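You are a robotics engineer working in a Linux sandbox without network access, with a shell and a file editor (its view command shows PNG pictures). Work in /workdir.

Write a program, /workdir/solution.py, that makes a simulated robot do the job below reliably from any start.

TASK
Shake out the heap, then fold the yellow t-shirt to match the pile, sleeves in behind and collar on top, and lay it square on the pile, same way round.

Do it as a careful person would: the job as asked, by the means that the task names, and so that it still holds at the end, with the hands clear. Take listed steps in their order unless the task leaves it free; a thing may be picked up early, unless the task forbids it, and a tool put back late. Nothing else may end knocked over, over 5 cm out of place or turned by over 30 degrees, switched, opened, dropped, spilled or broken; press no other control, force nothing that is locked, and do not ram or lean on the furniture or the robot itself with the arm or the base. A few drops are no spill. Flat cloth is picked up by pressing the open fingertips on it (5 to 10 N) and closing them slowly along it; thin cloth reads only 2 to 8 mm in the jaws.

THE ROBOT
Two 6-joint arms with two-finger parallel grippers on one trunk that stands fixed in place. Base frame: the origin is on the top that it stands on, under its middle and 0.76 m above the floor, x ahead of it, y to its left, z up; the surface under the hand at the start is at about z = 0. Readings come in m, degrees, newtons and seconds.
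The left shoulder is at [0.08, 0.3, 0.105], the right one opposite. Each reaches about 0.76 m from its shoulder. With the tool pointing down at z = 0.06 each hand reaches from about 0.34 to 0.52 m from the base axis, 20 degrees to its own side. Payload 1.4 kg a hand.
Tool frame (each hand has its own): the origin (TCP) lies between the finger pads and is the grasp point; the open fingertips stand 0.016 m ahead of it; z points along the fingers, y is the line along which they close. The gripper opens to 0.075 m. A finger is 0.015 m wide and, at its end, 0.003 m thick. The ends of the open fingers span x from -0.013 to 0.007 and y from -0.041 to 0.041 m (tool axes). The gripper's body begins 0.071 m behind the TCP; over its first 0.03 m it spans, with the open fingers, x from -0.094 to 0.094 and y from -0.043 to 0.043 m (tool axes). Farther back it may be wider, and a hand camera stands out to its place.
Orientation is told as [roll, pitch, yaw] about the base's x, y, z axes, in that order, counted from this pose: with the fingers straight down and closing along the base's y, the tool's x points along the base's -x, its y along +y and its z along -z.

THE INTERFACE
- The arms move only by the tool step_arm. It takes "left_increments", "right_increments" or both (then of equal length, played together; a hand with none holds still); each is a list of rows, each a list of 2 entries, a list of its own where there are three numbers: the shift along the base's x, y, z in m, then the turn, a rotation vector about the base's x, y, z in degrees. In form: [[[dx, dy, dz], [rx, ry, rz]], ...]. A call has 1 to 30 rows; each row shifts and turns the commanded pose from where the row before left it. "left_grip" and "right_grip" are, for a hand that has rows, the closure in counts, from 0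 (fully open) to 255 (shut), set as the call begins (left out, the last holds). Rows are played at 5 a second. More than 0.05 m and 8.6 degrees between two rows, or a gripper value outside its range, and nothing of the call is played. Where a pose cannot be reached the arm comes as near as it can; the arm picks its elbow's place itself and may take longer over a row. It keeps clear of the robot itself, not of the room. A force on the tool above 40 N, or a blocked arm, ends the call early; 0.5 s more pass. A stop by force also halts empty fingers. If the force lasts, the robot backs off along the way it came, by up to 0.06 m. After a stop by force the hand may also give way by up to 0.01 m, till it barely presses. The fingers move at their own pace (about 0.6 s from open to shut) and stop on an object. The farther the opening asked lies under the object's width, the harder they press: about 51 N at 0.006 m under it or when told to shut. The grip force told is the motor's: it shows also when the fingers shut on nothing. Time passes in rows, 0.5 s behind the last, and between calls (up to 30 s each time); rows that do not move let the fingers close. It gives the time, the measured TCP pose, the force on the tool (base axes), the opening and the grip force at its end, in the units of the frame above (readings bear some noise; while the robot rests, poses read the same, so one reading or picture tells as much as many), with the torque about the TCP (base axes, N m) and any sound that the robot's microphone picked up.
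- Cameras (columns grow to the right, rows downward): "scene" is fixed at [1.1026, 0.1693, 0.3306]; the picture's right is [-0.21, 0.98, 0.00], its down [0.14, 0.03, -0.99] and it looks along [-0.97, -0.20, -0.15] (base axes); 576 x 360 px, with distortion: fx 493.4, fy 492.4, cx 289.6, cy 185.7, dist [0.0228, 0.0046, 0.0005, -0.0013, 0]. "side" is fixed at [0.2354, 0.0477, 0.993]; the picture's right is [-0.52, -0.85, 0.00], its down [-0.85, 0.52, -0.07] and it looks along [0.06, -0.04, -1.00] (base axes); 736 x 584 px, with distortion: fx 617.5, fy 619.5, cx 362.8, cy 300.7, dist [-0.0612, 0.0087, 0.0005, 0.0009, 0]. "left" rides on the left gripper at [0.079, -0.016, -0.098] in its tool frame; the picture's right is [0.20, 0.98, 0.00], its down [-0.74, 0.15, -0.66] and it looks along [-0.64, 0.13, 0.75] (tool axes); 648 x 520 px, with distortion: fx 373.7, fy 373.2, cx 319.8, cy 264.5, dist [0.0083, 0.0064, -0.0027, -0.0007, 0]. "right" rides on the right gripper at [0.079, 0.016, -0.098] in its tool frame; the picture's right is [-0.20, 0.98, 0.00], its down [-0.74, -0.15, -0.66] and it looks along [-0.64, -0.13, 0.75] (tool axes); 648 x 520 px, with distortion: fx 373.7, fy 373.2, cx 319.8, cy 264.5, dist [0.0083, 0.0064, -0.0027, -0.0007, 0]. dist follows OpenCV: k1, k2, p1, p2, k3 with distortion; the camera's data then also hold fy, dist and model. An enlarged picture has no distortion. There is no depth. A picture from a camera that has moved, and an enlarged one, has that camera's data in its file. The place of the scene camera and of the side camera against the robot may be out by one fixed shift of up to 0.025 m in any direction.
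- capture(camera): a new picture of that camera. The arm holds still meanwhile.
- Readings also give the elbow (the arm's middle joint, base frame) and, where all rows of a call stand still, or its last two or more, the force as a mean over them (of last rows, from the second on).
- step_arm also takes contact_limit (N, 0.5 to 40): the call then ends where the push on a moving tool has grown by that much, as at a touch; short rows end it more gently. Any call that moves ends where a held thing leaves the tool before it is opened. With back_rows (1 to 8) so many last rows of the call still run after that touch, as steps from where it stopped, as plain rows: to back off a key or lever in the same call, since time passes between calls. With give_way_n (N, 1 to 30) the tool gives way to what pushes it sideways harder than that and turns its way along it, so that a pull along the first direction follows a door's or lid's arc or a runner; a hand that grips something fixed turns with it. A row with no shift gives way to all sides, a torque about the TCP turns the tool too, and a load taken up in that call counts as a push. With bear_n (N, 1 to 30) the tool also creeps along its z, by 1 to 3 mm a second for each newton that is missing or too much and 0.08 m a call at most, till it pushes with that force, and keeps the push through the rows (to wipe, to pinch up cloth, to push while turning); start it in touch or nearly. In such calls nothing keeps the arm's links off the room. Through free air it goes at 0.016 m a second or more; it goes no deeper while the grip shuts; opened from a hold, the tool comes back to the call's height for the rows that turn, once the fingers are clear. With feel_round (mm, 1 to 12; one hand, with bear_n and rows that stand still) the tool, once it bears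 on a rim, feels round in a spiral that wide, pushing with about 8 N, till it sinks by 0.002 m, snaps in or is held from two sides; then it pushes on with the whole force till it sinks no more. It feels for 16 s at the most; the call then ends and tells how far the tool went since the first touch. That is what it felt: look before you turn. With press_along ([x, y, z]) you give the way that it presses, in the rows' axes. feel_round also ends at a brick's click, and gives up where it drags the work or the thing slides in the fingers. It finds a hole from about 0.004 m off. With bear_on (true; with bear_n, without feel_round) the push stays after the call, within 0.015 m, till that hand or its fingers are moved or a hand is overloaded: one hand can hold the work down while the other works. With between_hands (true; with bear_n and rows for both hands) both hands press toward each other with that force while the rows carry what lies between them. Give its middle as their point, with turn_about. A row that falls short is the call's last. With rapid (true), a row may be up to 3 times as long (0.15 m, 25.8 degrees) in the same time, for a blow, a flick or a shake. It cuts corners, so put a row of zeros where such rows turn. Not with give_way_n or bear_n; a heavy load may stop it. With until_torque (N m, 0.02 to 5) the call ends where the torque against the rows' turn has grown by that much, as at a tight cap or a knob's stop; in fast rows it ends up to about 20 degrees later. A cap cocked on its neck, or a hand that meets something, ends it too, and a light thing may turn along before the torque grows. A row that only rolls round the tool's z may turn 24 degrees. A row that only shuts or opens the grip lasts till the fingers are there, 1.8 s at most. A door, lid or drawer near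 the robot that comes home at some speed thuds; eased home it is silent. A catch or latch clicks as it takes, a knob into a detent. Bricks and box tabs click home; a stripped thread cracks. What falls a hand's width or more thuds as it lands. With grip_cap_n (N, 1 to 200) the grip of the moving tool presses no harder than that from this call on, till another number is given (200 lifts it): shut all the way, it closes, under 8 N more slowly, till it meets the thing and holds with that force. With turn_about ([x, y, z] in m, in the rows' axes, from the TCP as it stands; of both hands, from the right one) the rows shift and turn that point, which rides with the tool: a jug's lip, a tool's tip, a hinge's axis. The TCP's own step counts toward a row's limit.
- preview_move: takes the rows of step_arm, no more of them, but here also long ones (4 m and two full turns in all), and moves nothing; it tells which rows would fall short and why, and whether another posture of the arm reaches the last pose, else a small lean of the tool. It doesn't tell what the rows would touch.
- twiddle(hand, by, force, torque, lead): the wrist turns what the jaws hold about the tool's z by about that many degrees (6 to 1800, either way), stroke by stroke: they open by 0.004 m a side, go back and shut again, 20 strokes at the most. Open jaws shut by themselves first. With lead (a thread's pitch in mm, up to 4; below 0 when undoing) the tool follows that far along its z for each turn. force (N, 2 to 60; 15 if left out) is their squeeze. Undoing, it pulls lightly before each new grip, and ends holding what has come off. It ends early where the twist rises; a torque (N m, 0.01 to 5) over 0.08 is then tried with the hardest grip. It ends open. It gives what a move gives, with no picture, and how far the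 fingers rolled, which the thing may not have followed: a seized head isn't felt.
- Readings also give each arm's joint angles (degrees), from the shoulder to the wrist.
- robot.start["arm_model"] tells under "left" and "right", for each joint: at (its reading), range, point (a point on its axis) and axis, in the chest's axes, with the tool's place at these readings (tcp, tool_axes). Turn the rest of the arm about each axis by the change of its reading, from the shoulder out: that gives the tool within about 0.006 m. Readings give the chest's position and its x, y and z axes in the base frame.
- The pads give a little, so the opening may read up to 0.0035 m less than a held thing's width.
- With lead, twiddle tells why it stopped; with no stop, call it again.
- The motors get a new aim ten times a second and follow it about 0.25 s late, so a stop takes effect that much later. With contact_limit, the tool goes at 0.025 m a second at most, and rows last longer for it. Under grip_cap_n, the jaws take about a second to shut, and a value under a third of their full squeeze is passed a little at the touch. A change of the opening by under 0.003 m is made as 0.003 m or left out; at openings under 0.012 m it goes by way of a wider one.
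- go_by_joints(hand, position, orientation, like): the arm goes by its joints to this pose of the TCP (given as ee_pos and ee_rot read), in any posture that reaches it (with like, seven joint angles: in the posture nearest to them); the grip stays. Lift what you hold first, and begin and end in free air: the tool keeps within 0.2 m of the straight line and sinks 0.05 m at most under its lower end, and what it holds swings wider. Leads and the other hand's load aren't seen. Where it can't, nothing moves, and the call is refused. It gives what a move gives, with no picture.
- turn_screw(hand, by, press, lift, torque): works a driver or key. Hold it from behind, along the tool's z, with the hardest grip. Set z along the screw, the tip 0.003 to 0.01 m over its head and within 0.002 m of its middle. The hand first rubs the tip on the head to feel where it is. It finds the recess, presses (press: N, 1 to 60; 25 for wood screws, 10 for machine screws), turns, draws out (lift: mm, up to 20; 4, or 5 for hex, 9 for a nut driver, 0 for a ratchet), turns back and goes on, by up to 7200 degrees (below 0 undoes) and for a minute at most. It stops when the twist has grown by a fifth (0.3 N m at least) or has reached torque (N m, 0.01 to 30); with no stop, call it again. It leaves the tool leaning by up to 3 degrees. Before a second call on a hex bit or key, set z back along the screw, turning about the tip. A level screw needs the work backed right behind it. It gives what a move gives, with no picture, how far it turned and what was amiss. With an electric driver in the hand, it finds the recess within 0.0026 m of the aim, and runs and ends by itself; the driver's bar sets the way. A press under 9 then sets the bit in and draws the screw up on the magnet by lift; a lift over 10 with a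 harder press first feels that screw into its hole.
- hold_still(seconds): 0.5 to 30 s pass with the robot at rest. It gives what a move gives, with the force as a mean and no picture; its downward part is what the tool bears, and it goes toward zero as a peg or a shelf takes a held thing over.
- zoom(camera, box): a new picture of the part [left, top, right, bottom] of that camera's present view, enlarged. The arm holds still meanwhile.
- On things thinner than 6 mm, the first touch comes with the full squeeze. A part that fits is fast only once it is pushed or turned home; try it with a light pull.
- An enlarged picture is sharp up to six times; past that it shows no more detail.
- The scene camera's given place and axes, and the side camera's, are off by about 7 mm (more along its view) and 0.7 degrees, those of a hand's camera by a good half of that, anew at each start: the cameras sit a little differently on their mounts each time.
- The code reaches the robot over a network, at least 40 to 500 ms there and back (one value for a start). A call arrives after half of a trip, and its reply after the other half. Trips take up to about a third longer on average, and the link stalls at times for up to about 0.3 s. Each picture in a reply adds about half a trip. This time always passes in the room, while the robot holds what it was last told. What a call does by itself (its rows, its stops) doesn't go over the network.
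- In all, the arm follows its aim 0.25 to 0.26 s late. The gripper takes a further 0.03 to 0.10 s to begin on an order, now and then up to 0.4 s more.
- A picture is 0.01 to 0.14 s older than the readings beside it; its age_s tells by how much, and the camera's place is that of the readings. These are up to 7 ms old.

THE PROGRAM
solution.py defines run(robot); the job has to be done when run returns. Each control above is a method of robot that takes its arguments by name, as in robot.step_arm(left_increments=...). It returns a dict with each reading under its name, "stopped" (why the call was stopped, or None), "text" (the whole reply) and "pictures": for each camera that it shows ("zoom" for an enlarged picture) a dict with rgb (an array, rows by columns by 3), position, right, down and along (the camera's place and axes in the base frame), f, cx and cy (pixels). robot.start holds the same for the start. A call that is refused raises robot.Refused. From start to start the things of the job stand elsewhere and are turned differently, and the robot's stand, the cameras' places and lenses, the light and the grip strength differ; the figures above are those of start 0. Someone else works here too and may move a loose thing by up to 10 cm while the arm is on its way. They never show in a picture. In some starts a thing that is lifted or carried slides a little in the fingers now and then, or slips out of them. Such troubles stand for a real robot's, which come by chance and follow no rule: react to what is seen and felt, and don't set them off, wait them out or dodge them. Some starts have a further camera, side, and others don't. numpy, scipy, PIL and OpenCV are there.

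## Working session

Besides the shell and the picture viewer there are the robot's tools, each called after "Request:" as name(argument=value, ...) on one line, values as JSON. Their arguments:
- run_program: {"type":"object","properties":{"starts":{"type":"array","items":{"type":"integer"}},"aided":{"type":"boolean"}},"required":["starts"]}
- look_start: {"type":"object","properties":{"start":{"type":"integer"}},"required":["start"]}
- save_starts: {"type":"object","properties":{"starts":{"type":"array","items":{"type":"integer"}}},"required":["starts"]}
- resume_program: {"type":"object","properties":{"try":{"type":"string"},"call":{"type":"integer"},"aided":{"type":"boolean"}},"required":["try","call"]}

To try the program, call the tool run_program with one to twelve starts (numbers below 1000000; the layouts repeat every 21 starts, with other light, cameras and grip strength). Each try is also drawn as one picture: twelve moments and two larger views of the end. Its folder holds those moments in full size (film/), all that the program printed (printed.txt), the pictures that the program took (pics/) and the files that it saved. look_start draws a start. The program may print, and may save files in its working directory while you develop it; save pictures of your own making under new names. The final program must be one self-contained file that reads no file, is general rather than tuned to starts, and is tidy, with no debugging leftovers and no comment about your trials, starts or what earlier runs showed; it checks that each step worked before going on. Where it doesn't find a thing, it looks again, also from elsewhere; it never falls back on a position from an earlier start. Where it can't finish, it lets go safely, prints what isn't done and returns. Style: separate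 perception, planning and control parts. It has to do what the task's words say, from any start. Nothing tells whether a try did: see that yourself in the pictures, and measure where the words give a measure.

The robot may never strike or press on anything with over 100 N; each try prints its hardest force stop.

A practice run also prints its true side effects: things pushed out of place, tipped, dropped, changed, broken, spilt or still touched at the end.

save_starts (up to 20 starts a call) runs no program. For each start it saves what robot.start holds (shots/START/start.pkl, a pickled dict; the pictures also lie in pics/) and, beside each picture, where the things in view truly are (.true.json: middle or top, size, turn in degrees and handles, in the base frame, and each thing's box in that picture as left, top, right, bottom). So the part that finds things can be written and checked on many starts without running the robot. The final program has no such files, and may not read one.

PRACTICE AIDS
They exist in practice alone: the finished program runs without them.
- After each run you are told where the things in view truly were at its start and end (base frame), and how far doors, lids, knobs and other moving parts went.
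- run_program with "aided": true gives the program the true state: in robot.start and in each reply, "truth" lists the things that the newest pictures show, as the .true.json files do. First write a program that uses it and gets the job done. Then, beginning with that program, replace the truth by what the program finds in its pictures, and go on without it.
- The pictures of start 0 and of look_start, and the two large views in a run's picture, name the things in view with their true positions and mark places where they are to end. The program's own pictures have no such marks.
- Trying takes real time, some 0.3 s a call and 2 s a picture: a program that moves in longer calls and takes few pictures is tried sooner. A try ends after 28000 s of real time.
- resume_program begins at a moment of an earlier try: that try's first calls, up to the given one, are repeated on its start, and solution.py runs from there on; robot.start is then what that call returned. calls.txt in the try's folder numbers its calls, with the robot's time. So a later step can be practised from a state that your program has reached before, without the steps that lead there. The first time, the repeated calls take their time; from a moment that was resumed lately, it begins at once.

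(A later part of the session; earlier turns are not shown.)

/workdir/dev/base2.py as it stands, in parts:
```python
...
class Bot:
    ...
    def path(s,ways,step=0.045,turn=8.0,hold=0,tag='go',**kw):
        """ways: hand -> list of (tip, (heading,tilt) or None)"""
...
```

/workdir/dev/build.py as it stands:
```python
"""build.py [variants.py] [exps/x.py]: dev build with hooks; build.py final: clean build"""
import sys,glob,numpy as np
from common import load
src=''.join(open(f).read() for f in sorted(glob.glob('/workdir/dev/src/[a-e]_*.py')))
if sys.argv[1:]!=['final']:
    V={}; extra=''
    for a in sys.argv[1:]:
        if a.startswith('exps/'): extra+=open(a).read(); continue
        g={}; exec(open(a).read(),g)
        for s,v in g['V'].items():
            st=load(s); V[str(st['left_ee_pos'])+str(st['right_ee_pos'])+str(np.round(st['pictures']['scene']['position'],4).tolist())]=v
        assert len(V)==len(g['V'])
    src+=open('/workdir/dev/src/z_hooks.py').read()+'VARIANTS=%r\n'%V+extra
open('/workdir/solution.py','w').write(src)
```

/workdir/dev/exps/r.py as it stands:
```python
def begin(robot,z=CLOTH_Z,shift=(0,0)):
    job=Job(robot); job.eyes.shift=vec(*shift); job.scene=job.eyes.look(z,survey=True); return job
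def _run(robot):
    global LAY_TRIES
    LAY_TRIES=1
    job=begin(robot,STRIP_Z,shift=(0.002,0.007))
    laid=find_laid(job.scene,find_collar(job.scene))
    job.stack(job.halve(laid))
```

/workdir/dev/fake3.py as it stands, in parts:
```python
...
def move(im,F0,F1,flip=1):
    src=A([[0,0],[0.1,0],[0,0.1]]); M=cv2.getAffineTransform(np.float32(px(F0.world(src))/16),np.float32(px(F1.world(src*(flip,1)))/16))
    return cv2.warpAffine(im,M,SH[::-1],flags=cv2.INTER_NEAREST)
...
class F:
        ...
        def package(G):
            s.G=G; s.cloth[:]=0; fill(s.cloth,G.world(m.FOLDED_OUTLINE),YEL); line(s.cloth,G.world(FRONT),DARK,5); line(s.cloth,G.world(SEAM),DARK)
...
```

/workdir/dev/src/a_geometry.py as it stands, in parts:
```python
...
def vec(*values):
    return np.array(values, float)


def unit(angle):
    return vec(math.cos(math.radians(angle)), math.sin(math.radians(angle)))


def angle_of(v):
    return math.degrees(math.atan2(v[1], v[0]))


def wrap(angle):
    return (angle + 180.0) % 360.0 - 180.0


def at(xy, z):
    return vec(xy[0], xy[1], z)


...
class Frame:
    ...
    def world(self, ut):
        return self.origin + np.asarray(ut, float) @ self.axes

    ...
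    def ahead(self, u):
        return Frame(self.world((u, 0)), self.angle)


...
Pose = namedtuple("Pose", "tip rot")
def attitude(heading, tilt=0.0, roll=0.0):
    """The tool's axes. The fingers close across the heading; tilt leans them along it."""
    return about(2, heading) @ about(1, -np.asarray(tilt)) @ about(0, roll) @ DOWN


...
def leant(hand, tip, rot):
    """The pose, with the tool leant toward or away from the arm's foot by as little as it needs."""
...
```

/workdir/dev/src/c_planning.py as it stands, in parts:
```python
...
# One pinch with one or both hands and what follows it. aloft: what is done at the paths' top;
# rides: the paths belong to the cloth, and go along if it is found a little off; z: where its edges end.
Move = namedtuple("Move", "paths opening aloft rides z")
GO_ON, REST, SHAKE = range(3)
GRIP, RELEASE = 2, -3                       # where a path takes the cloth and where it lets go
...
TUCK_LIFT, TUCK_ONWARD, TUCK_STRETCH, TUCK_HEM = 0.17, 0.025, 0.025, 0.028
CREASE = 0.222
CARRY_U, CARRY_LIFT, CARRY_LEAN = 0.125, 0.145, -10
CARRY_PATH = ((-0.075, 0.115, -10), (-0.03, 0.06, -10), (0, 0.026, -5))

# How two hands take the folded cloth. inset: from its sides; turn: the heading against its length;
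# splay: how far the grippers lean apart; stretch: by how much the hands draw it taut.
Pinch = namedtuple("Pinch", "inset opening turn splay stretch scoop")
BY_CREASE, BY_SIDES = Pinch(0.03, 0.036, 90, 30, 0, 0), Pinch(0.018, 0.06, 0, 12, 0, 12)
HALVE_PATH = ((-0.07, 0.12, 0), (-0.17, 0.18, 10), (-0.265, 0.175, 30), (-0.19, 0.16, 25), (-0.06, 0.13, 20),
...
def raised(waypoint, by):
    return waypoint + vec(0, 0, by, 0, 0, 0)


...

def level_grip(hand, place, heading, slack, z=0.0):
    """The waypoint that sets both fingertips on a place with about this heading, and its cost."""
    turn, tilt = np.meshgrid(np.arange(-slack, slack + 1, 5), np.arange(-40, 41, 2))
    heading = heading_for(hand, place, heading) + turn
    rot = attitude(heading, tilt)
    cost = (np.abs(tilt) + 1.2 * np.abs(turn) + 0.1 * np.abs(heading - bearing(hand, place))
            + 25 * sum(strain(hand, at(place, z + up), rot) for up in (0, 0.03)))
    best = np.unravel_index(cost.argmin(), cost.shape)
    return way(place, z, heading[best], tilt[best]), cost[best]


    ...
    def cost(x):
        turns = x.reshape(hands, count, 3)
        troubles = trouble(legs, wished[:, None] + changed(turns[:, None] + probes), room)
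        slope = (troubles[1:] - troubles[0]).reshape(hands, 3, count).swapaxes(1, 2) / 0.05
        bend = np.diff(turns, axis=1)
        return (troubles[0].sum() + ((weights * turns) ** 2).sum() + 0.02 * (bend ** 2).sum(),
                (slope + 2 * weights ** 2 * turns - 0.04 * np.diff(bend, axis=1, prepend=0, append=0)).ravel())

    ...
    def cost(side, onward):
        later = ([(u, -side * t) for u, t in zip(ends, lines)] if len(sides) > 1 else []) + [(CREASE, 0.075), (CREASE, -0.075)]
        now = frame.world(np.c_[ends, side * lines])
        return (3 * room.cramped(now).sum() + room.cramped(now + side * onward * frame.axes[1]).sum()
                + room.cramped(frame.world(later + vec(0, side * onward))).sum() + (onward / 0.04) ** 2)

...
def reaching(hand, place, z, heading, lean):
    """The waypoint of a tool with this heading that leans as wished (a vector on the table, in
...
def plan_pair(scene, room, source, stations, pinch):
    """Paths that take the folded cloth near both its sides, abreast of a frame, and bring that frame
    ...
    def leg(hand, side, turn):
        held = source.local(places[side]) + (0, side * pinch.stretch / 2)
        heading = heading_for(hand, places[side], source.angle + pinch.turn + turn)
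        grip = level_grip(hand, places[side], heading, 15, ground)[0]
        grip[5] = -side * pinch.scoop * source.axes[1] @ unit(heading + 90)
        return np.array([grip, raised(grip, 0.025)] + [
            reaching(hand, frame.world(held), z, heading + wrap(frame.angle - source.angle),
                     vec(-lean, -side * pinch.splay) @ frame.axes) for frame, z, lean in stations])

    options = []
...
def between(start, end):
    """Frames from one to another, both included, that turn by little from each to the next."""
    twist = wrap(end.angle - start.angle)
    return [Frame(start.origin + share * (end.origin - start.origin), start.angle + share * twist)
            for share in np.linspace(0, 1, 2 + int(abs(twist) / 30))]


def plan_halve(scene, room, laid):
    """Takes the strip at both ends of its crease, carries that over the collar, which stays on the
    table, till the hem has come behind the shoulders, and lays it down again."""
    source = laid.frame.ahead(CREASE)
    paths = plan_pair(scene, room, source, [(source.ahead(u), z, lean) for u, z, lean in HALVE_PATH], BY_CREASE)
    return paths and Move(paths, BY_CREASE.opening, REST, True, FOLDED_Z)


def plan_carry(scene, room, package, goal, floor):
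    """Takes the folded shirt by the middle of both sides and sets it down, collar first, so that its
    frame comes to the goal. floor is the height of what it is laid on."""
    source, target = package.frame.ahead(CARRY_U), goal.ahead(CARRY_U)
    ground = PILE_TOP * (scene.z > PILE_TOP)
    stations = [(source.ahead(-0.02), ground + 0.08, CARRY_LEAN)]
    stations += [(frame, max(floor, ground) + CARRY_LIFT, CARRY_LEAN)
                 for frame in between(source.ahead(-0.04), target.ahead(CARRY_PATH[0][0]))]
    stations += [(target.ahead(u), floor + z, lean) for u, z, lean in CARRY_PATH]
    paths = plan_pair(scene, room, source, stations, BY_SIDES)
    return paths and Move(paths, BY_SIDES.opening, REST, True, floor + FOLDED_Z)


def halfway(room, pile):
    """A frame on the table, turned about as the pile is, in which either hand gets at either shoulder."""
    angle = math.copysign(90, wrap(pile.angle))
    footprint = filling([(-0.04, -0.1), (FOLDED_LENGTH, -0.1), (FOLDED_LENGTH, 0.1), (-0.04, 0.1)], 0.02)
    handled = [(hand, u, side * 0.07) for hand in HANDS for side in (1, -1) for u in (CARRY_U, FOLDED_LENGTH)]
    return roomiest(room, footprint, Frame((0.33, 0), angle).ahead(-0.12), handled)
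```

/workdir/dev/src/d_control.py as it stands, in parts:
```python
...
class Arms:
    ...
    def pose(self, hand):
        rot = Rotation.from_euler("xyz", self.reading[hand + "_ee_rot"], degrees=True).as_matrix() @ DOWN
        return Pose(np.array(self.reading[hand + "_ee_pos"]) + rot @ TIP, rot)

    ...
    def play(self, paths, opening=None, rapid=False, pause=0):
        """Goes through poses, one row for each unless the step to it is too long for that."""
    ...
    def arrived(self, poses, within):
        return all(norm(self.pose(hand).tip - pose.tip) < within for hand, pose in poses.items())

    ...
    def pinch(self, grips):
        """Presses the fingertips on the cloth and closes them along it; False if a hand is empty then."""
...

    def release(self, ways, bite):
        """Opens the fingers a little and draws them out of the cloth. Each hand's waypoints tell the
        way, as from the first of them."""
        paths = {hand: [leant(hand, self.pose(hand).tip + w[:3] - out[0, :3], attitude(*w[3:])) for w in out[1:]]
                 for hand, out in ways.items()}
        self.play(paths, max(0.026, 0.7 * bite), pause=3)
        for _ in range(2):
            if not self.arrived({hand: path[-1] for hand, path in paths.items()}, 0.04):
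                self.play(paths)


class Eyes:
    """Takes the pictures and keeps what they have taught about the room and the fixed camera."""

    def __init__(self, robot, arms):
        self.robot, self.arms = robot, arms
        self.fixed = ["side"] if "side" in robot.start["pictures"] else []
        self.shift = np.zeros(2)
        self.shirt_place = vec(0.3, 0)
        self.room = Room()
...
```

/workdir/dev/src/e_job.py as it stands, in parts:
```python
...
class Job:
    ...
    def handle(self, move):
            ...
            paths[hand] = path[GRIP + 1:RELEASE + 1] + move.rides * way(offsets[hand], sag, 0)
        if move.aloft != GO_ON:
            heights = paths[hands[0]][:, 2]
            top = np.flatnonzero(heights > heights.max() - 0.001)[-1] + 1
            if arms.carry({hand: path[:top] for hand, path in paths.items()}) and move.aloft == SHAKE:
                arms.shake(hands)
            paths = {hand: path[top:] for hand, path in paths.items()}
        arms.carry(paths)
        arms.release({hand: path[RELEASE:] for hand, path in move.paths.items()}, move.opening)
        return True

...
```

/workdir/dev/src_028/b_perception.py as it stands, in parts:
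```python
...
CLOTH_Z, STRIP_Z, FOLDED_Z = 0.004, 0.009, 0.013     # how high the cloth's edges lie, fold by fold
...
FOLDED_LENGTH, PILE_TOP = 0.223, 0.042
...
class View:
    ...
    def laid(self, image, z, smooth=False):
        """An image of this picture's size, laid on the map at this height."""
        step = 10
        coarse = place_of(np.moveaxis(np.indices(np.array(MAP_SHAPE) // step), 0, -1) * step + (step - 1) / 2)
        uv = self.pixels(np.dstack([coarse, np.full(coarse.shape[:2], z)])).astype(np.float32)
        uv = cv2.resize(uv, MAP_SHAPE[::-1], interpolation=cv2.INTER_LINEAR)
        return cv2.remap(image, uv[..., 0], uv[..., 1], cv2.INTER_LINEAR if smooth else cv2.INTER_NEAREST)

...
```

```bash
cd /workdir/dev; cp -r src src_031; python3 - <<'E'
import re
p='src/c_planning.py'; s=open(p).read()
s=s.replace('''Move = namedtuple("Move", "paths opening aloft rides z")''','''Move = namedtuple("Move", "paths opening aloft rides z spread", defaults=[0])''')
s=s.replace('''# rides: the paths belong to the cloth, and go along if it is found a little off; z: where its edges end.
''','''# rides: the paths belong to the cloth, and go along if it is found a little off; z: where its edges end;
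# spread: how far each hand moves away from the other as it lets go.
''')
s=s.replace('''CREASE = 0.222
CARRY_U, CARRY_LIFT, CARRY_LEAN = 0.125, 0.145, -10
CARRY_PATH = ((-0.075, 0.115, -10), (-0.03, 0.06, -10), (0, 0.026, -5))
''','''CREASE = 0.215
CARRY_U, CARRY_LIFT, CARRY_LEAN, CARRY_SPREAD = 0.11, 0.14, 20, 0.016
CARRY_PATH = ((0.085, 0.105, 20), (0.045, 0.065, 20), (0.012, 0.035, 12), (0, 0.018, 3))
''')
s=s.replace("Pinch(0.018, 0.06, 0, 12, 0, 12)","Pinch(0.018, 0.06, 0, 12, 0.004, 12)")
s=s.replace('''def level_grip(hand, place, heading, slack, z=0.0):
    """The waypoint that sets both fingertips on a place with about this heading, and its cost."""''','''def level_grip(hand, place, heading, slack, z=0.0, wished_tilt=0.0):
    """The waypoint that sets both fingertips on a place with about this heading, and its cost."""''')
s=s.replace("cost = (np.abs(tilt) + 1.2","cost = (np.abs(tilt - wished_tilt) + 1.2")
s=s.replace('''        grip = level_grip(hand, places[side], heading, 15, ground)[0]
        grip[5] = -side * pinch.scoop * source.axes[1] @ unit(heading + 90)
        return np.array([grip, raised(grip, 0.025)] + [
            reaching(hand, frame.world(held), z, heading + wrap(frame.angle - source.angle),
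                     vec(-lean, -side * pinch.splay) @ frame.axes) for frame, z, lean in stations])
''','''        onward = [reaching(hand, frame.world(held), z, heading + wrap(frame.angle - source.angle),
                           vec(-lean, -side * pinch.splay) @ frame.axes) for frame, z, lean in stations]
        grip = level_grip(hand, places[side], heading, 15, ground, np.clip(onward[-1][4], -30, 30))[0]
        grip[5] = -side * pinch.scoop * source.axes[1] @ unit(heading + 90)
        return np.array([grip, raised(grip, 0.025)] + onward)
''')
s=s.replace("source = laid.frame.ahead(CREASE)","source = laid.frame.ahead(np.clip(laid.length / 2 + 0.002, CREASE - 0.005, CREASE + 0.005))")
a=s.index("def plan_carry"); b=s.index("def halfway")
s=s[:a]+'''def plan_carry(scene, room, package, goal, floor):
    """Takes the folded shirt by the middle of both sides and draws it down, crease first, so that its
    frame comes to the goal. floor is the height of what it is laid on."""
    source, target = package.frame.ahead(CARRY_U), goal.ahead(CARRY_U)
    ground = PILE_TOP * (scene.z > PILE_TOP)
    stations = [(source.ahead(0.03), ground + 0.085, CARRY_LEAN)]
    stations += [(frame, max(floor, ground) + CARRY_LIFT, CARRY_LEAN)
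                 for frame in between(source.ahead(0.05), target.ahead(CARRY_PATH[0][0]))]
    stations += [(target.ahead(u), floor + z, lean) for u, z, lean in CARRY_PATH]
    paths = plan_pair(scene, room, source, stations, BY_SIDES)
    return paths and Move(paths, BY_SIDES.opening, REST, True, floor + FOLDED_Z, CARRY_SPREAD)


'''+s[b:]
open(p,'w').write(s)
p='src/d_control.py'; s=open(p).read()
a=s.index("    def release("); b=s.index("class Eyes")
s=s[:a]+'''    def release(self, ways, bite, spread=0):
        """Opens the fingers a little and draws them out of the cloth. Each hand's waypoints tell the
        way, as from the first of them."""
        middle, paths = np.mean([out[0, :2] for out in ways.values()], 0), {}
        for hand, out in ways.items():
            start = self.pose(hand).tip + at(spread * unit(angle_of(out[0, :2] - middle)), 0)
            paths[hand] = [Pose(start, self.pose(hand).rot)] * 3 + [
                leant(hand, start + w[:3] - out[0, :3], attitude(*w[3:])) for w in out[1:]]
        self.play(paths, max(0.026, 0.7 * bite))
        for _ in range(2):
            if not self.arrived({hand: path[-1] for hand, path in paths.items()}, 0.04):
                self.play({hand: path[3:] for hand, path in paths.items()})


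'''+s[b:]
open(p,'w').write(s)
p='src/e_job.py'; s=open(p).read()
s=s.replace("arms.release({hand: path[RELEASE:] for hand, path in move.paths.items()}, move.opening)","arms.release({hand: path[RELEASE:] for hand, path in move.paths.items()}, move.opening, move.spread)")
open(p,'w').write(s)
E
cat dry.py; cat fake3.py | head -80
```

```text
"""dry.py RUN:START:N : runs the dev build's _run on the stand-in, with the cloth taken from a map"""
import sys,os; import fake3; from fake3 import *
r,s,n=sys.argv[1].split(':'); d='/workdir/runs/fk_dry'; os.system(f'rm -rf {d}; mkdir -p {d}'); os.chdir(d); m=fake3.m=module(); f=F(int(s)%21)
im=rd(f'/workdir/runs/{r}_start{s}/map_{int(n):03d}.png'); c=m.cell_of(GRID).astype(np.float32); w=cv2.remap(im,c[...,1],c[...,0],cv2.INTER_LINEAR)
ye=m.closed(m.classify(w)==m.SHIRT,2)&(m.norm(GRID-(0.35,0))<0.33); f.cloth[:]=0; f.cloth[ye]=np.c_[w[ye],np.full(ye.sum(),255)]; f.G=m.Frame(eval(sys.argv[2])[:2],eval(sys.argv[2])[2]); f.acts=['x']
m.run(f); print(f.acts,f.bad); os.system("grep -E 'MOVE|none|rough|suited|Error|Not done|File|find_pack' log.txt | cut -c1-250")
"""stand-in: kinematic arms (every row checked) and a drawn cloth.  fake3.py STARTS [noside] [K=V ...]"""
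import sys,os,importlib.util,numpy as np,cv2
sys.path.insert(0,'/workdir/dev')
from common import *
from layouts import layout
A=np.array
def module():
    sp=importlib.util.spec_from_file_location('sol','/workdir/solution.py'); m=importlib.util.module_from_spec(sp); sp.loader.exec_module(m); return m
m=module(); RES=0.0015; ORG=A([-0.3,-0.9]); SH=(900,1200)
def px(p): return np.round(((A(p)-ORG)/RES)[...,::-1]*16).astype(np.int32)
def fill(im,p,c): cv2.fillPoly(im,[px(p)],c,cv2.LINE_8,4)
def line(im,p,c,w=2): cv2.polylines(im,[px(p)],False,c,w,cv2.LINE_AA,4)
YEL=(185,140,35,255); DARK=(160,120,30,255); an=np.radians(np.linspace(-80,80,30))
FRONT=np.c_[0.06*np.cos(an),0.062*np.sin(an)]; SEAM=m.mirrored(m.TOP_EDGE[:3])+(0.012,0)
def move(im,F0,F1,flip=1):
    src=A([[0,0],[0.1,0],[0,0.1]]); M=cv2.getAffineTransform(np.float32(px(F0.world(src))/16),np.float32(px(F1.world(src*(flip,1)))/16))
    return cv2.warpAffine(im,M,SH[::-1],flags=cv2.INTER_NEAREST)
GRID=np.moveaxis(np.indices(SH),0,-1)*RES+ORG
class F:
    class Refused(Exception): pass
    def __init__(s,n,side=True):
        s.start=load(n); s.st=dict(s.start,text='',stopped=None); s.bad=[]; s.path=None; s.z=0.004; s.acts=[]
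        if not side: s.start['pictures'].pop('side')
        tp,T=layout(n%21); tp=layout(0)[0]+0.02 if tp is None else tp; s.bg=np.zeros(SH+(4,),np.uint8); s.bg[:]=(150,125,95,255); fill(s.bg,tp,(160,162,168,255))
        b=T.get('folded blue t-shirt') or dict(centre=[0.75,0.02],yaw=169); s.pf=m.Frame(m.Frame(b['centre'][:2],b['yaw']-90).world((-0.1115,0)),b['yaw']-90)
        s.pile=np.zeros_like(s.bg); fill(s.pile,s.pf.world(m.FOLDED_OUTLINE),(70,115,160,255)); line(s.pile,s.pf.world(FRONT),(58,98,138,255),5)
        p=load(n)['pictures']['side']; uv=project(p,np.dstack([GRID,np.full(SH,0.004)])).astype(np.float32)
        ye=(cv2.remap(m.classify(p['rgb']),uv[...,0],uv[...,1],cv2.INTER_NEAREST)==m.SHIRT)&(m.norm(GRID-T['yellow t-shirt']['centre'][:2])<0.17)
        s.cloth=np.zeros_like(s.bg); s.cloth[m.closed(ye,3)]=YEL
    def pose(s,h,st=None):
        st=st or s.st; R=m.Rotation.from_euler('xyz',st[h+'_ee_rot'],degrees=True).as_matrix()@m.DOWN; return A(st[h+'_ee_pos'])+R@m.TIP,R
    def preview_move(s,**k): return {'text':'every row is in reach'}
    def step_arm(s,**k):
        f=3 if k.get('rapid') else 1; was=getattr(s,'bore',False); s.bore='bear_n' in k; st=dict(s.st); lens=set(); notes=[]; hands=[h for h in m.HANDS if h+'_increments' in k]
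        if s.path and any(k.get(h+'_grip',255)<250 for h in hands): s.act(s.path); s.path=None
        for h in hands:
            rows=k[h+'_increments']; assert 1<=len(rows)<=30; lens.add(len(rows))
            p=A(st[h+'_ee_pos']); R=s.pose(h)[1]; q0=m.joints_for(h,p+R@m.TIP,R)[0]
            if 'bear_n' in k and h+'_grip' not in k: p=p-A([0,0,0.001])
            for i,(d,w) in enumerate(rows):
                assert np.linalg.norm(d)<=0.05*f and np.linalg.norm(w)<=8.6*f,(d,w)
                p=p+d; R=m.Rotation.from_rotvec(w,degrees=True).as_matrix()@R; tip=p+R@m.TIP; q,mg=m.joints_for(h,tip,R)
                crowd=m.strain(h,tip,R)-max(4-mg,0)
                if mg<-1.5 or np.abs(q-q0).max()>24*min(f,1.7) or crowd>(4 if tip[2]<0.16 else 14): notes.append('%s row %d %s margin %.0f jump %.0f crowd %.0f'%(h[0],i,tip.round(2),mg,np.abs(q-q0).max(),crowd))
                q0=q
                if s.path is not None and h in s.path: s.path[h].append(tip)
            st[h+'_ee_pos']=p.round(4).tolist(); st[h+'_ee_rot']=m.Rotation.from_matrix(R@m.DOWN.T).as_euler('xyz',degrees=True).round(2).tolist()
            if h+'_grip' in k: st[h+'_grip_width']=round(max(0.004*was,0.075*(1-k[h+'_grip']/255)),4)
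        if was and any(k.get(h+'_grip')==255 for h in hands): s.path={h:[s.pose(h,st)[0]] for h in hands}
        assert len(lens)==1
        st['time_s']+=lens.pop()*0.2+0.8; st['text']=' '.join(notes[:1]+notes[1:][-1:]); s.st=st
        if notes: s.bad.append((len(s.acts),len(notes),notes[len(notes)//2]))
        return st
    def act(s,path):
        P=np.mean([A(v) for v in path.values()],0); top=P[:,2].max(); a,b=P[0,:2],P[-1,:2]; back=m.angle_of(P[-6,:2]-b) if len(P)>6 else 0
        span=m.norm(path['left'][0]-path['right'][0]) if len(path)==2 else 0
        def package(G):
            s.G=G; s.cloth[:]=0; fill(s.cloth,G.world(m.FOLDED_OUTLINE),YEL); line(s.cloth,G.world(FRONT),DARK,5); line(s.cloth,G.world(SEAM),DARK)
        if top>0.42 and len(path)==1:
            s.acts.append('draw'); s.G=G=m.Frame(m.Frame(b,back).world((0.215,0.085)),back-90); s.cloth[:]=0
            fill(s.cloth,G.world(m.mirrored(m.TOP_EDGE+[(0.09,0.23),(0.16,0.2),(0.16,0)])),YEL); line(s.cloth,G.world(SEAM),DARK)
        elif top>0.42:
            hem=m.norm(a-s.G.origin)>0.3 and s.acts[-1]!='draw'; s.acts.append('hem' if hem else 'shake'); s.cloth[:]=0
            s.G=G=m.Frame(m.Frame(b,back).world((0.425,0)),back+180) if hem else m.Frame(m.Frame(b,back).world((-0.05,0)),back)
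            O=m.SHIRT_OUTLINE.copy(); O[:,1]=O[:,1].clip(-0.19,0.19); O[:,0]=O[:,0].clip(0,0.435 if hem else 1)
            fill(s.cloth,G.world(O),YEL); line(s.cloth,G.world(SEAM),DARK); s.acts.append(str((G.origin.round(2).tolist(),round(m.wrap(G.angle)))))
            if hem: line(s.cloth,G.world(FRONT),(140,105,25,255),5)
        elif span>0.25:
            s.acts.append('tuck'); t=s.G.local(a)[1]; s.cloth[s.G.local(GRID)[...,1]*np.sign(t)>abs(t)+0.006]=0
            G=m.Frame(s.G.origin+b-a,s.G.angle); s.cloth=move(s.cloth,s.G,G); s.G=G
        elif span:
            d0,d1=[path['left'][i]-path['right'][i] for i in (0,-1)]; turn=m.wrap(m.angle_of(d1)-m.angle_of(d0)); halved=s.z>0.01
            G=m.Frame((0,0),s.G.angle+turn); package(m.Frame(b-G.world(s.G.local(a)-(0,0)),G.angle)); s.z=0.055 if P[-1,2]>0.045 else 0.013
            s.acts.append(('carry' if halved else 'halve')+str(((s.pf.local(s.G.world((0.1115,0)))-(0.1115,0)).round(3).tolist(),round(m.wrap(s.G.angle-s.pf.angle))) if s.z>0.04 else (s.G.origin.round(2).tolist(),round(m.wrap(s.G.angle)))))
        else:
            c=s.G.world((0.1115,0)); turn=m.trailed(a-c,P[None,:,:2])[0][0,-1]*1.05; G=m.Frame((0,0),s.G.angle+turn); package(m.Frame(b-G.world(s.G.local(a)),G.angle)); s.z=0.055
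            s.acts.append('drag'+str((s.G.local(a*0+b).round(2).tolist(),round(turn),(s.pf.local(s.G.world((0.1115,0)))-(0.1115,0)).round(3).tolist(),round(m.wrap(s.G.angle-s.pf.angle)))))
    def capture(s,camera):
        if camera in m.HANDS:
            sg=m.SIDE[camera]; R=s.pose(camera)[1]; ax=A([[0.20*sg,0.98,0],[-0.74,0.15*sg,-0.66],[-0.64,0.13*sg,0.75]]); U,_,V=np.linalg.svd(ax); ax=U@V@R.T
```

```bash
cd /workdir/dev; python3 build.py exps/r.py; python3 dry.py 028:47:3 "(0.586,0.003,180)" 2>&1 | tail -20
```

```text
    suited (['left','right'],0.581)
    MOVE halve   cpu 2.3 {'l': [[0.37,0.07,0.0,89.35,-37.35,-0.02],[0.3,0.07,0.02,66.81,-31.65,-16.94]],'r': [[0.36,-0.03,0.0,-85.09,-37.32,-0.03],[0.29,-0.03,0.02,-70.55,-34.09,19.58]]}
    find_package [([0.509,0.012],-179.8),0.22,0.184,0.0009,True]
    suited (['left','right'],0.1347)
    MOVE carry   cpu 2.3 {'l': [[0.4,0.08,0.0,0.15,2.0,-12.01],[0.27,0.38,0.06,20.73,3.89,-10.39]],'r': [[0.4,-0.06,0.0,0.15,20.0,12.0],[0.32,0.24,0.06,14.03,24.12,35.08]]}
    find_package [([0.398,0.345],-160.0),0.2193,0.1837,0.0006,True]
['x', 'halve([0.52, 0.0], -180)', 'carry([-0.002, -0.001], 0)'] []
```

Request:
resume_program(try="026_start47", call=69, aided=true)

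```text
start 47: the program ran to its end; ended at 164 s after 30 calls; force stops 0; side effects: none; picture: runs/032_start47/film.png
truly, at the start (base frame, m): yellow t-shirt middle [0.229, 0.043, 0.033], its own corners (two of the hem, then the upper outer ends) [[0.153, 0.037, 0.002], [0.206, 0.045, 0.001], [0.267, -0.055, 0.001], [0.172, 0.115, 0.001]], the middle of its top edge [0.304, 0.012, 0.003], 18% lying open; folded blue t-shirt middle [0.299, 0.301, 0.031], turned -70.0 degrees; folded green t-shirt middle [0.301, 0.296, 0.01], turned -73.0 degrees; water carafe middle [0.66, 0.378, 0.105], turned 180.0 degrees; glass middle [0.657, 0.221, 0.045], turned -178.0 degrees; orange middle [0.57, 0.563, 0.038], turned -177.0 degrees; fruit bowl middle [0.605, 0.553, 0.036], turned -180.0 degrees; apple middle [0.642, 0.554, 0.037], turned -179.0 degrees
truly, at the end (base frame, m): yellow t-shirt middle [0.285, 0.289, 0.06], its own corners (two of the hem, then the upper outer ends) [[0.293, 0.366, 0.046], [0.302, 0.249, 0.043], [0.32, 0.302, 0.066], [0.345, 0.286, 0.074]], the middle of its top edge [0.349, 0.313, 0.043], 24% lying open; folded blue t-shirt middle [0.299, 0.301, 0.031], turned -70.0 degrees; folded green t-shirt middle [0.301, 0.296, 0.01], turned -73.0 degrees; water carafe middle [0.66, 0.378, 0.105], turned 180.0 degrees; glass middle [0.657, 0.221, 0.045], turned -178.0 degrees
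```

```bash
cd /workdir/dev; python3 ex.py 032 ""
```

```text
    LOOK 3 views 1 area 0.0676 centre [0.369, 0.005] shift [0.002, 0.007] TRUTH c [0.391, 0.003, 0.012] top 0.044 open 0.46 neck [0.576, 0.006, 0.002] own [[0.18, 0.016, 0.007], [0.164, -0.037, 0.002], [0.467, -0.015, 0.001], [0.504, -0.024, 0.019]]
    find_laid [([0.586,0.003],179.5),0.4177,[1,-1],{1: 0.0027,-1: 0.001},{1: 0.0101,-1: 0.0062},1.0]
    MOVE halve   cpu 1.4 {'l': [[0.38,0.06,0.0,87.49,-34.93,0.01],[0.31,0.06,0.02,74.64,-29.63,-21.95]],'r': [[0.37,-0.04,0.0,-85.24,-38.08,0.02],[0.3,-0.04,0.02,-73.86,-37.17,18.41]]}
[10] carry   t=133.2 w=63 |l9 [0.538,0.059,0.165] [-12,35,86] F[-10,1,-6] g0.0034 |r9 [0.538,-0.045,0.167] [11,36,-86] F[-7,0,-4] g0.0031
[12] carry   t=137.6 w=99 |l18 [0.31,0.058,0.025] [-22,30,75] F[2,0,2] g0.0032 |r18 [0.313,-0.038,0.023] [16,35,-77] F[4,1,-1] g0.0031
    LOOK 16 views 1 area 0.0366 centre [0.404, 0.012] shift [0.002, 0.008] TRUTH c [0.401, 0.011, 0.019] top 0.055 open 0.26 neck [0.5, 0.008, 0.002] own [[0.444, 0.045, 0.002], [0.445, -0.016, 0.001], [0.436, 0.013, 0.025], [0.454, -0.016, 0.036]]
    find_package [([0.514,0.016],179.9),0.2057,0.2039,0.0053,True]
    MOVE carry   cpu 1.8 {'l': [[0.4,0.09,0.0,-0.1,2.0,-12.02],[0.27,0.37,0.06,21.27,3.46,-10.11]],'r': [[0.4,-0.06,0.0,-0.1,20.0,12.0],[0.32,0.23,0.06,14.52,23.45,33.6]]}
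[23] carry   t=156.7 w=205 |l19 [0.185,0.338,0.174] [-9,-21,23] F[1,-4,-3] g0.0054 |r19 [0.227,0.199,0.178] [26,-27,14] F[-2,-6,-5] g0.0042
[25] carry   t=159.1 w=264 |l8 [0.271,0.364,0.064] [-10,-4,21] F[-5,-4,-2] g0.0054 |r8 [0.316,0.227,0.071] [33,-24,16] F[-3,0,0] g0.0042
    LOOK 29 views 1 area 0.0332 centre [0.278, 0.291] shift [0.002, 0.007] TRUTH c [0.285, 0.289, 0.06] top 0.089 open 0.24 neck [0.349, 0.313, 0.043] own [[0.293, 0.366, 0.046], [0.302, 0.249, 0.043], [0.32, 0.302, 0.066], [0.345, 0.286, 0.074]]
    find_package [([0.382,0.334],-159.2),0.1831,0.2079,0.0134,False]
```

View /workdir/dev/out/m.png

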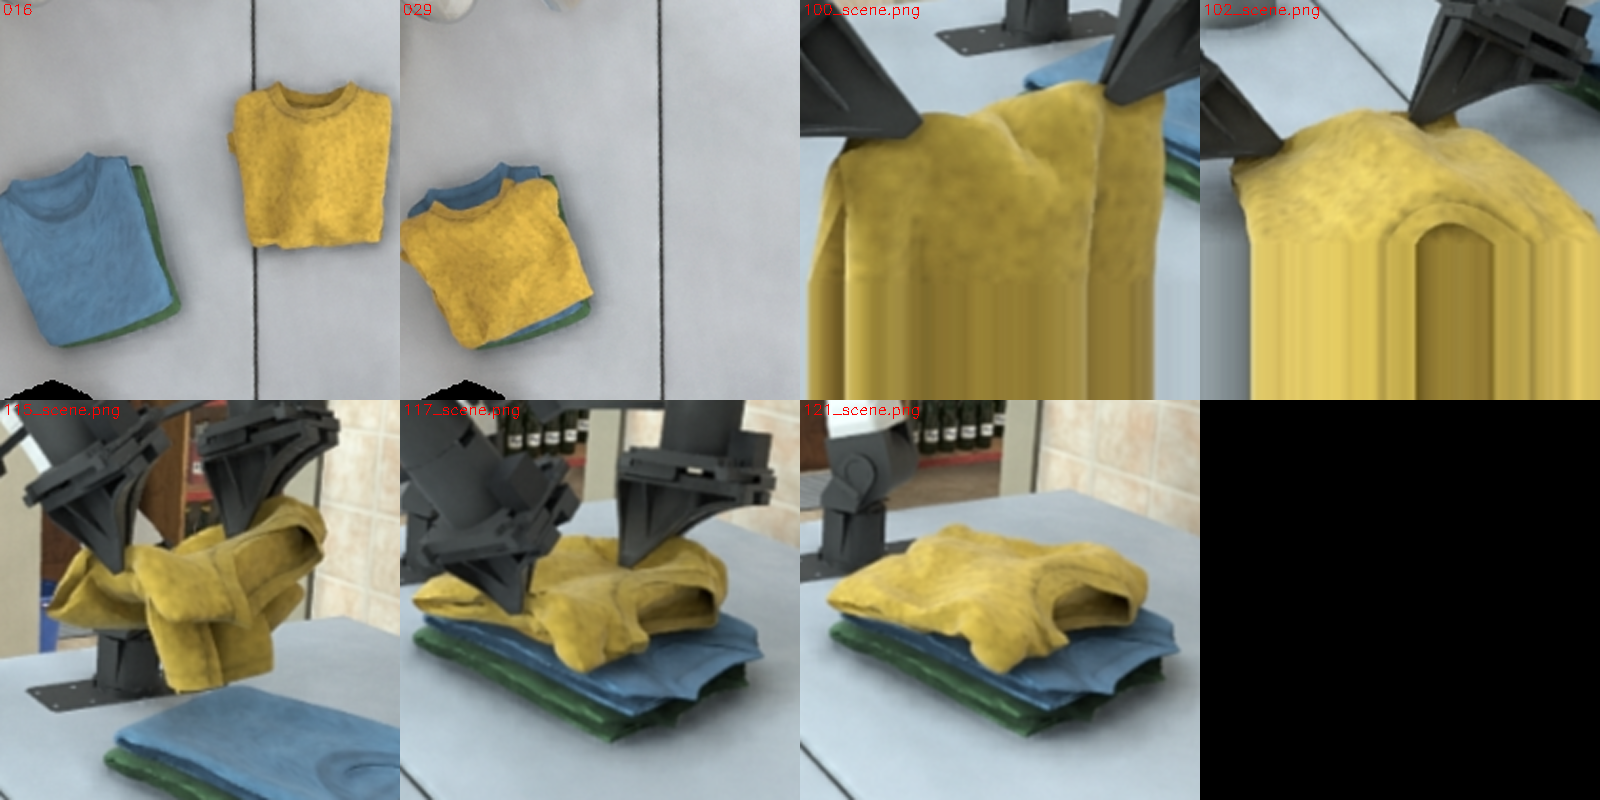

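```bash
cd /workdir/dev; python3 - <<'E'
p='src/c_planning.py'; s=open(p).read()
a=s.index("CREASE = 0.215"); b=s.index("# How two hands take")
s=s[:a]+'''CREASE = 0.226
CARRY_U, CARRY_LEAN, CARRY_SPREAD = 0.155, -15, 0.016

'''+s[b:]
s=s.replace("source = laid.frame.ahead(np.clip(laid.length / 2 + 0.002, CREASE - 0.005, CREASE + 0.005))","source = laid.frame.ahead(CREASE)")
a=s.index("def plan_carry"); b=s.index("def halfway")
s=s[:a]+'''def plan_carry(scene, room, package, goal, floor):
    """Takes the folded shirt by both sides near its crease and draws it down, collar first, so that its
    frame comes to the goal. floor is the height of what it is laid on."""
    source, target = package.frame.ahead(CARRY_U), goal.ahead(CARRY_U)
    ground, run = PILE_TOP * (scene.z > PILE_TOP), CARRY_U - 0.045
    stations = [(source.ahead(-0.025), ground + 0.085, CARRY_LEAN)]
    stations += [(frame, max(floor, ground) + CARRY_U + 0.015, CARRY_LEAN)
                 for frame in between(source.ahead(-0.07), target.ahead(-run))]
    stations += [(target.ahead(u), floor + z, lean) for u, z, lean in (
        (-0.9 * run, CARRY_U - 0.035, CARRY_LEAN), (-0.45 * run, 0.07, CARRY_LEAN), (-0.01, 0.036, -8), (0, 0.02, 0))]
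    paths = plan_pair(scene, room, source, stations, BY_SIDES)
    return paths and Move(paths, BY_SIDES.opening, REST, True, floor + FOLDED_Z, CARRY_SPREAD)


'''+s[b:]
open(p,'w').write(s)
E
python3 build.py exps/r.py; python3 dry.py 028:47:3 "(0.586,0.003,180)" 2>&1 | tail -20
```

```text
    suited (['left','right'],0.2685)
    MOVE halve   cpu 2.9 {'l': [[0.35,0.07,0.0,89.41,-36.7,-0.04],[0.28,0.07,0.02,73.36,-29.47,-22.79]],'r': [[0.35,-0.03,0.0,-85.33,-37.51,0.01],[0.28,-0.03,0.02,-71.63,-37.07,15.44]]}
    find_package [([0.508,0.012],-179.8),0.2184,0.184,0.0009,True]
    suited (['left','right'],0.3222)
    MOVE carry   cpu 2.0 {'l': [[0.35,0.08,0.0,0.42,3.5,-11.97],[0.23,0.36,0.06,19.03,2.14,-10.95]],'r': [[0.35,-0.06,0.0,0.12,14.76,11.97],[0.28,0.23,0.06,15.55,18.2,33.76]]}
    find_package [([0.401,0.345],-160.0),0.2204,0.1839,0.0007,True]
['x', 'halve([0.52, 0.0], 180)', 'carry([-0.003, -0.001], 0)'] []
```

Request:
resume_program(try="026_start47", call=69, aided=true)

```text
start 47: the program ran to its end; ended at 167 s after 32 calls; force stops 0; side effects: none; picture: runs/033_start47/film.png
truly, at the start (base frame, m): yellow t-shirt middle [0.229, 0.043, 0.033], its own corners (two of the hem, then the upper outer ends) [[0.153, 0.037, 0.002], [0.206, 0.045, 0.001], [0.267, -0.055, 0.001], [0.172, 0.115, 0.001]], the middle of its top edge [0.304, 0.012, 0.003], 18% lying open; folded blue t-shirt middle [0.299, 0.301, 0.031], turned -70.0 degrees; folded green t-shirt middle [0.301, 0.296, 0.01], turned -73.0 degrees; water carafe middle [0.66, 0.378, 0.105], turned 180.0 degrees; glass middle [0.657, 0.221, 0.045], turned -178.0 degrees; orange middle [0.57, 0.563, 0.038], turned -177.0 degrees; fruit bowl middle [0.605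, 0.553, 0.036], turned -180.0 degrees; apple middle [0.642, 0.554, 0.037], turned -179.0 degrees
truly, at the end (base frame, m): yellow t-shirt middle [0.297, 0.297, 0.058], its own corners (two of the hem, then the upper outer ends) [[0.33, 0.368, 0.043], [0.397, 0.23, 0.041], [0.341, 0.33, 0.06], [0.355, 0.298, 0.076]], the middle of its top edge [0.392, 0.339, 0.045], 29% lying open; folded blue t-shirt middle [0.299, 0.301, 0.031], turned -70.0 degrees; folded green t-shirt middle [0.301, 0.296, 0.01], turned -73.0 degrees; water carafe middle [0.66, 0.378, 0.105], turned 180.0 degrees; glass middle [0.657, 0.221, 0.045], turned -178.0 degrees
```

```bash
cd /workdir/dev; python3 ex.py 033 ""
```

```text
    LOOK 3 views 1 area 0.0676 centre [0.369, 0.005] shift [0.002, 0.007] TRUTH c [0.391, 0.003, 0.012] top 0.044 open 0.46 neck [0.576, 0.006, 0.002] own [[0.18, 0.016, 0.007], [0.164, -0.037, 0.002], [0.467, -0.015, 0.001], [0.504, -0.024, 0.019]]
    find_laid [([0.586,0.003],179.5),0.4177,[1,-1],{1: 0.0027,-1: 0.001},{1: 0.0101,-1: 0.0062},1.0]
    MOVE halve   cpu 1.2 {'l': [[0.36,0.06,0.0,86.28,-30.79,0.01],[0.29,0.06,0.02,73.34,-29.57,-22.12]],'r': [[0.36,-0.04,0.0,-85.39,-40.68,-0.03],[0.29,-0.04,0.02,-72.01,-35.4,20.22]]}
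[10] carry   t=133.2 w=100 |l9 [0.523,0.061,0.165] [-12,34,86] F[9,-2,1] g0.0031 |r9 [0.519,-0.043,0.168] [8,36,-88] F[-8,-1,-3] g0.0018
[11] carry   t=134.3 w=113 |l2 [0.531,0.055,0.185] [-15,37,84] F[-9,0,-4] g0.0031 |r2 [0.53,-0.042,0.185] [10,37,-86] F[-12,-2,-6] g0.0018
[13] carry   t=138.7 w=181 |l18 [0.293,0.056,0.025] [-22,30,74] F[3,-1,2] g0.003 |r18 [0.294,-0.041,0.023] [18,34,-74] F[4,1,0] g0.0018
    LOOK 17 views 1 area 0.0393 centre [0.397, 0.01] shift [0.002, 0.008] TRUTH c [0.391, 0.007, 0.019] top 0.053 open 0.28 neck [0.5, 0.011, 0.002] own [[0.427, 0.051, 0.001], [0.422, -0.027, 0.002], [0.435, 0.023, 0.017], [0.451, -0.018, 0.031]]
    find_package [([0.508,0.014],-178.1),0.2185,0.2011,0.0037,True]
    MOVE carry   cpu 2.1 {'l': [[0.35,0.08,0.0,2.11,3.24,-12.01],[0.23,0.36,0.06,20.02,0.92,-11.42]],'r': [[0.36,-0.06,0.0,1.72,17.46,12.0],[0.28,0.22,0.06,16.34,17.08,31.76]]}
[24] carry   t=158.9 w=423 |l21 [0.334,0.389,0.195] [-12,-15,23] F[-3,-4,-4] g0.0038 |r21 [0.367,0.252,0.2] [58,-30,6] F[-7,-7,-5] g0.005
[25] carry   t=159.7 w=442 |l1 [0.335,0.393,0.213] [-13,-17,24] F[-2,-4,-4] g0.0038 |r1 [0.378,0.26,0.217] [62,-32,4] F[-9,-6,-5] g0.0049
[27] carry   t=162.2 w=505 |l8 [0.233,0.359,0.065] [-11,-2,20] F[5,-1,2] g0.0038 |r8 [0.282,0.229,0.074] [34,-18,16] F[5,11,1] g0.0049
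    LOOK 31 views 1 area 0.0391 centre [0.295, 0.303] shift [0.003, 0.008] TRUTH c [0.297, 0.297, 0.058] top 0.085 open 0.29 neck [0.392, 0.339, 0.045] own [[0.33, 0.368, 0.043], [0.397, 0.23, 0.041], [0.341, 0.33, 0.06], [0.355, 0.298, 0.076]]
    find_package [([0.397,0.345],-156.0),0.2116,0.2079,0.0058,True]
    off_square 0.0104
```

View /workdir/dev/out/m.png

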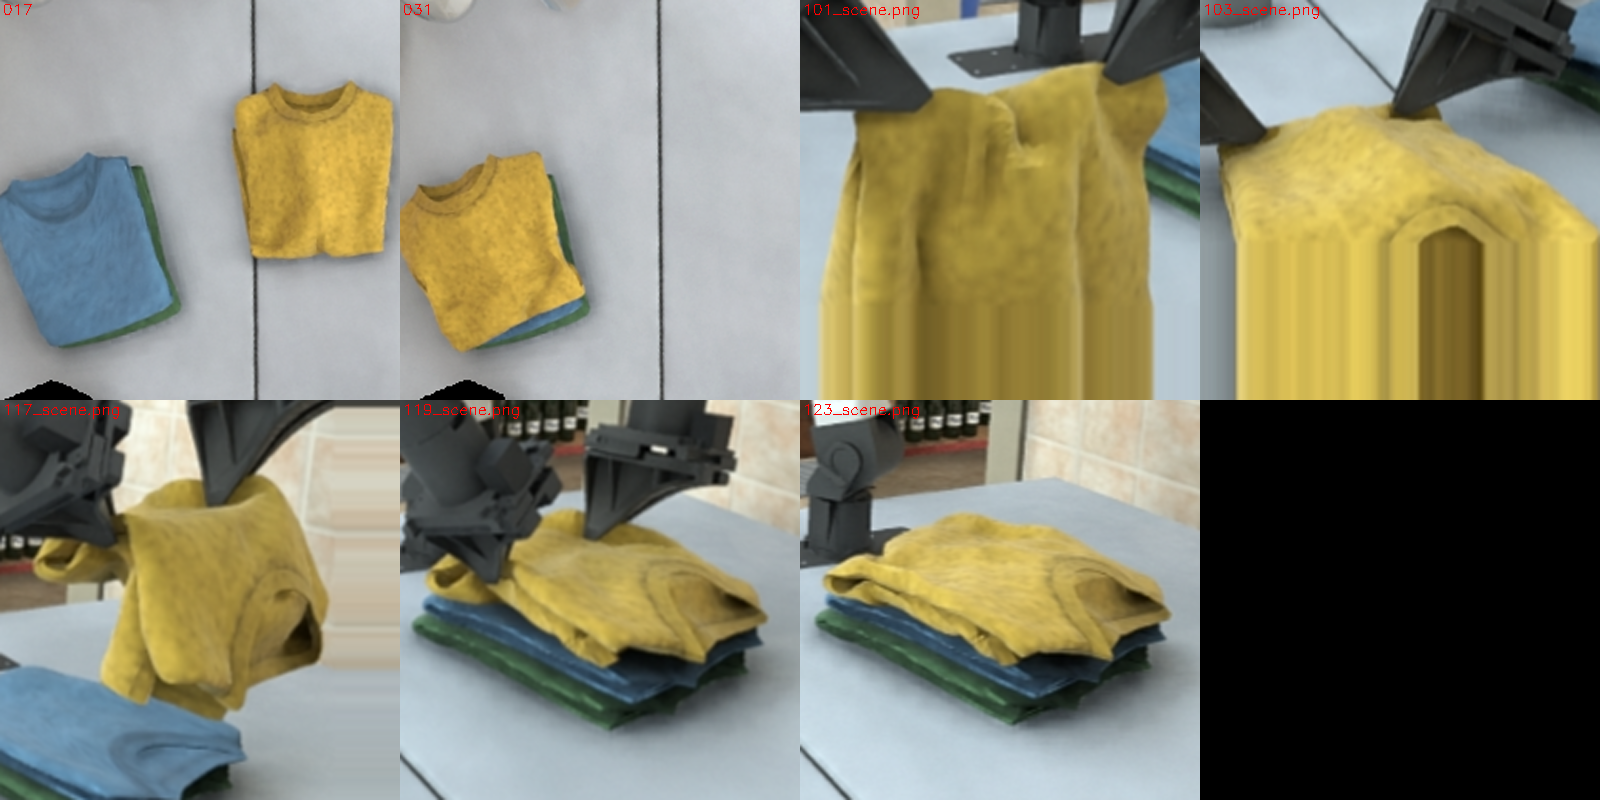

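```bash
cd /workdir/dev; cp -r src src_033; cat story.py; for d in ../runs/029_start*; do echo -n "${d##*start}: "; grep -E "MOVE|find_collar" $d/log.txt | sed -E 's/.*MOVE ([a-z-]+).*/\1/; s/.*find_collar \[\(\[([-0-9.]+),([-0-9.]+)\],([-0-9.]+)\),([-0-9.]+),([-0-9.]+)\].*/(\3|\4|\5)/' | sed -E 's/\(([-0-9]+)\.[0-9]\|([-0-9]+\.[0-9])[0-9]*\|([-0-9]+\.[0-9]{0,3})[0-9]*\)/(\1 \2 \3)/' | tr '\n' ' '; echo; done
```

```text
"""story.py RUN STARTS [W] [box] [from]: one row of maps per start, each labelled with the move that led to it"""
import sys,glob,re
from common import *
run=sys.argv[1]; starts=sys.argv[2].split(',') if sys.argv[2]!='all' else sorted([d.split('start')[1] for d in glob.glob(f'../runs/{run}_start*')],key=int)
W=int(sys.argv[3]) if len(sys.argv)>3 else 200; x0,x1,y0,y1=eval(sys.argv[4]) if len(sys.argv)>4 and sys.argv[4] else (0.08,0.68,-0.36,0.28)
sel=eval(sys.argv[5]) if len(sys.argv)>5 else slice(1,None); cols=1600//W; rows=[]
for s in starts:
    d=f'../runs/{run}_start{s}'; lab={}; last=''
    for l in open(d+'/log.txt'):
        m=re.match(r'\s+plan_(\w+) \((\[.*?\]),(None)?',l)
        if m and not m[3]: last=m[1][:5]+re.sub(r"[\[\]']",'',m[2])
        m=re.match(r'\s+MOVE (\S*)',l)
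        if m: last=m[1]
        m=re.match(r'\s+LOOK (\d+)',l)
        if m: lab[int(m[1])]=last; last=''
    ims=[]
    for f in sorted(glob.glob(d+'/map_*.png'))[sel]:
        im=rd(f)[int((x0+0.1)/0.002):int((x1+0.1)/0.002),int((y0+0.7)/0.002):int((y1+0.7)/0.002)][::-1,::-1]; n=int(f[-7:-4])
        im=cv2.resize(im,(W,int(W*im.shape[0]/im.shape[1])),interpolation=cv2.INTER_AREA if W<im.shape[1] else cv2.INTER_CUBIC); cv2.putText(im,f'{s}:{n} {lab.get(n,"")}',(2,12),0,0.45,(255,0,0),1); ims.append(im)
    if not ims: continue
    if len(sys.argv)>6: rows+=ims
    else: rows+=ims+[np.zeros_like(ims[0])]*(-len(ims)%cols)
out=sheet(rows,cols); save('m.png',out); print(out.shape)
12: (148 1.5 0.016) draw (-76 1.7 0.028) shake (-23 2.8 0.020) shake-hem (171 3.1 0.046) shake-hem (74 2.5 0.074) shake-hem (-15 1.8 0.0) shake-hem (79 2.1 0.007) shake-hem 
16: (60 1.5 0.018) draw (-170 3.0 0.085) shake (-167 1.7 0.010) shake-hem (-172 1.7 0.011) shake-hem (-161 1.4 0.006) shake-hem (177 3.3 0.081) tuck (175 4.2 0.080) tuck (175 4.2 0.085) tuck (174 4.3 0.091) halve 
19: (-88 1.1 0.034) draw (-23 1.8 0.029) shake (-177 2.0 0.007) shake-hem (170 3.2 0.069) tuck (167 4.0 0.058) tuck (174 2.8 0.019) tuck (164 4.0 0.052) tuck (96 2.0 0.048) 
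2: (140 1.5 0.045) draw (-1 3.2 0.005) shake (-31 2.4 0.038) shake-hem (175 3.2 0.078) tuck (175 4.2 0.070) tuck (170 4.1 0.068) tuck (170 4.2 0.072) tuck (170 4.1 0.036) halve carry 
20: (119 1.5 0.027) draw (-32 2.3 0.006) shake (-25 2.2 0.012) draw (171 3.1 0.029) shake (131 2.3 0.097) draw (172 3.2 0.129) shake (96 3.2 0.083) shake 
26: (-92 1.1 0.04) draw (-126 1.3 0.025) shake (134 3.3 0.072) shake (71 1.4 0.006) shake-hem (177 3.1 0.072) tuck (179 4.0 0.047) tuck (179 3.7 0.027) halve carry 
27: (-144 1.1 0.031) draw (-16 1.9 0.021) shake (-175 1.9 0.017) shake-hem (179 3.0 0.054) tuck (-178 3.7 0.047) tuck (178 4.2 0.032) halve 
3: (145 1.4 0.022) draw (9 3.3 0.019) shake (144 1.8 0.007) shake-hem (-100 2.1 0.018) shake-hem (-105 1.9 0.030) shake-hem (-179 2.4 0.006) shake-hem (173 3.0 0.063) tuck (175 4.1 0.098) tuck (176 4.3 0.084) halve 
31: (44 1.1 0.011) draw (167 1.4 0.116) shake (-171 1.8 0.009) shake-hem (170 3.3 0.084) tuck (170 4.1 0.067) tuck (170 4.2 0.057) halve 
34: (-79 1.0 0.010) draw (-174 2.1 0.083) shake (-30 3.2 -0.013) shake-hem (-30 3.3 -0.010) shake-hem (158 3.1 0.068) tuck (159 3.9 0.061) tuck (159 3.9 0.065) tuck (149 3.8 0.060) halve carry 
39: (112 1.3 0.040) draw (-5 3.3 0.009) shake (14 3.3 0.015) shake (-3 3.3 0.018) shake-hem (178 3.3 0.069) tuck (-179 4.3 0.082) tuck (-179 2.8 0.068) halve 
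4: (-101 0.9 0.055) draw (-59 2.7 0.021) shake (-3 3.3 0.01) shake-hem (-3 3.3 0.009) shake-hem (178 3.3 0.067) tuck (179 4.2 0.091) tuck (176 4.2 0.058) halve carry 
```

```bash
cd /workdir/dev; python3 story.py 029 all 160 "(0.08,0.64,-0.3,0.42)" | tail -3
```

```text
(1488, 1600, 3)
```

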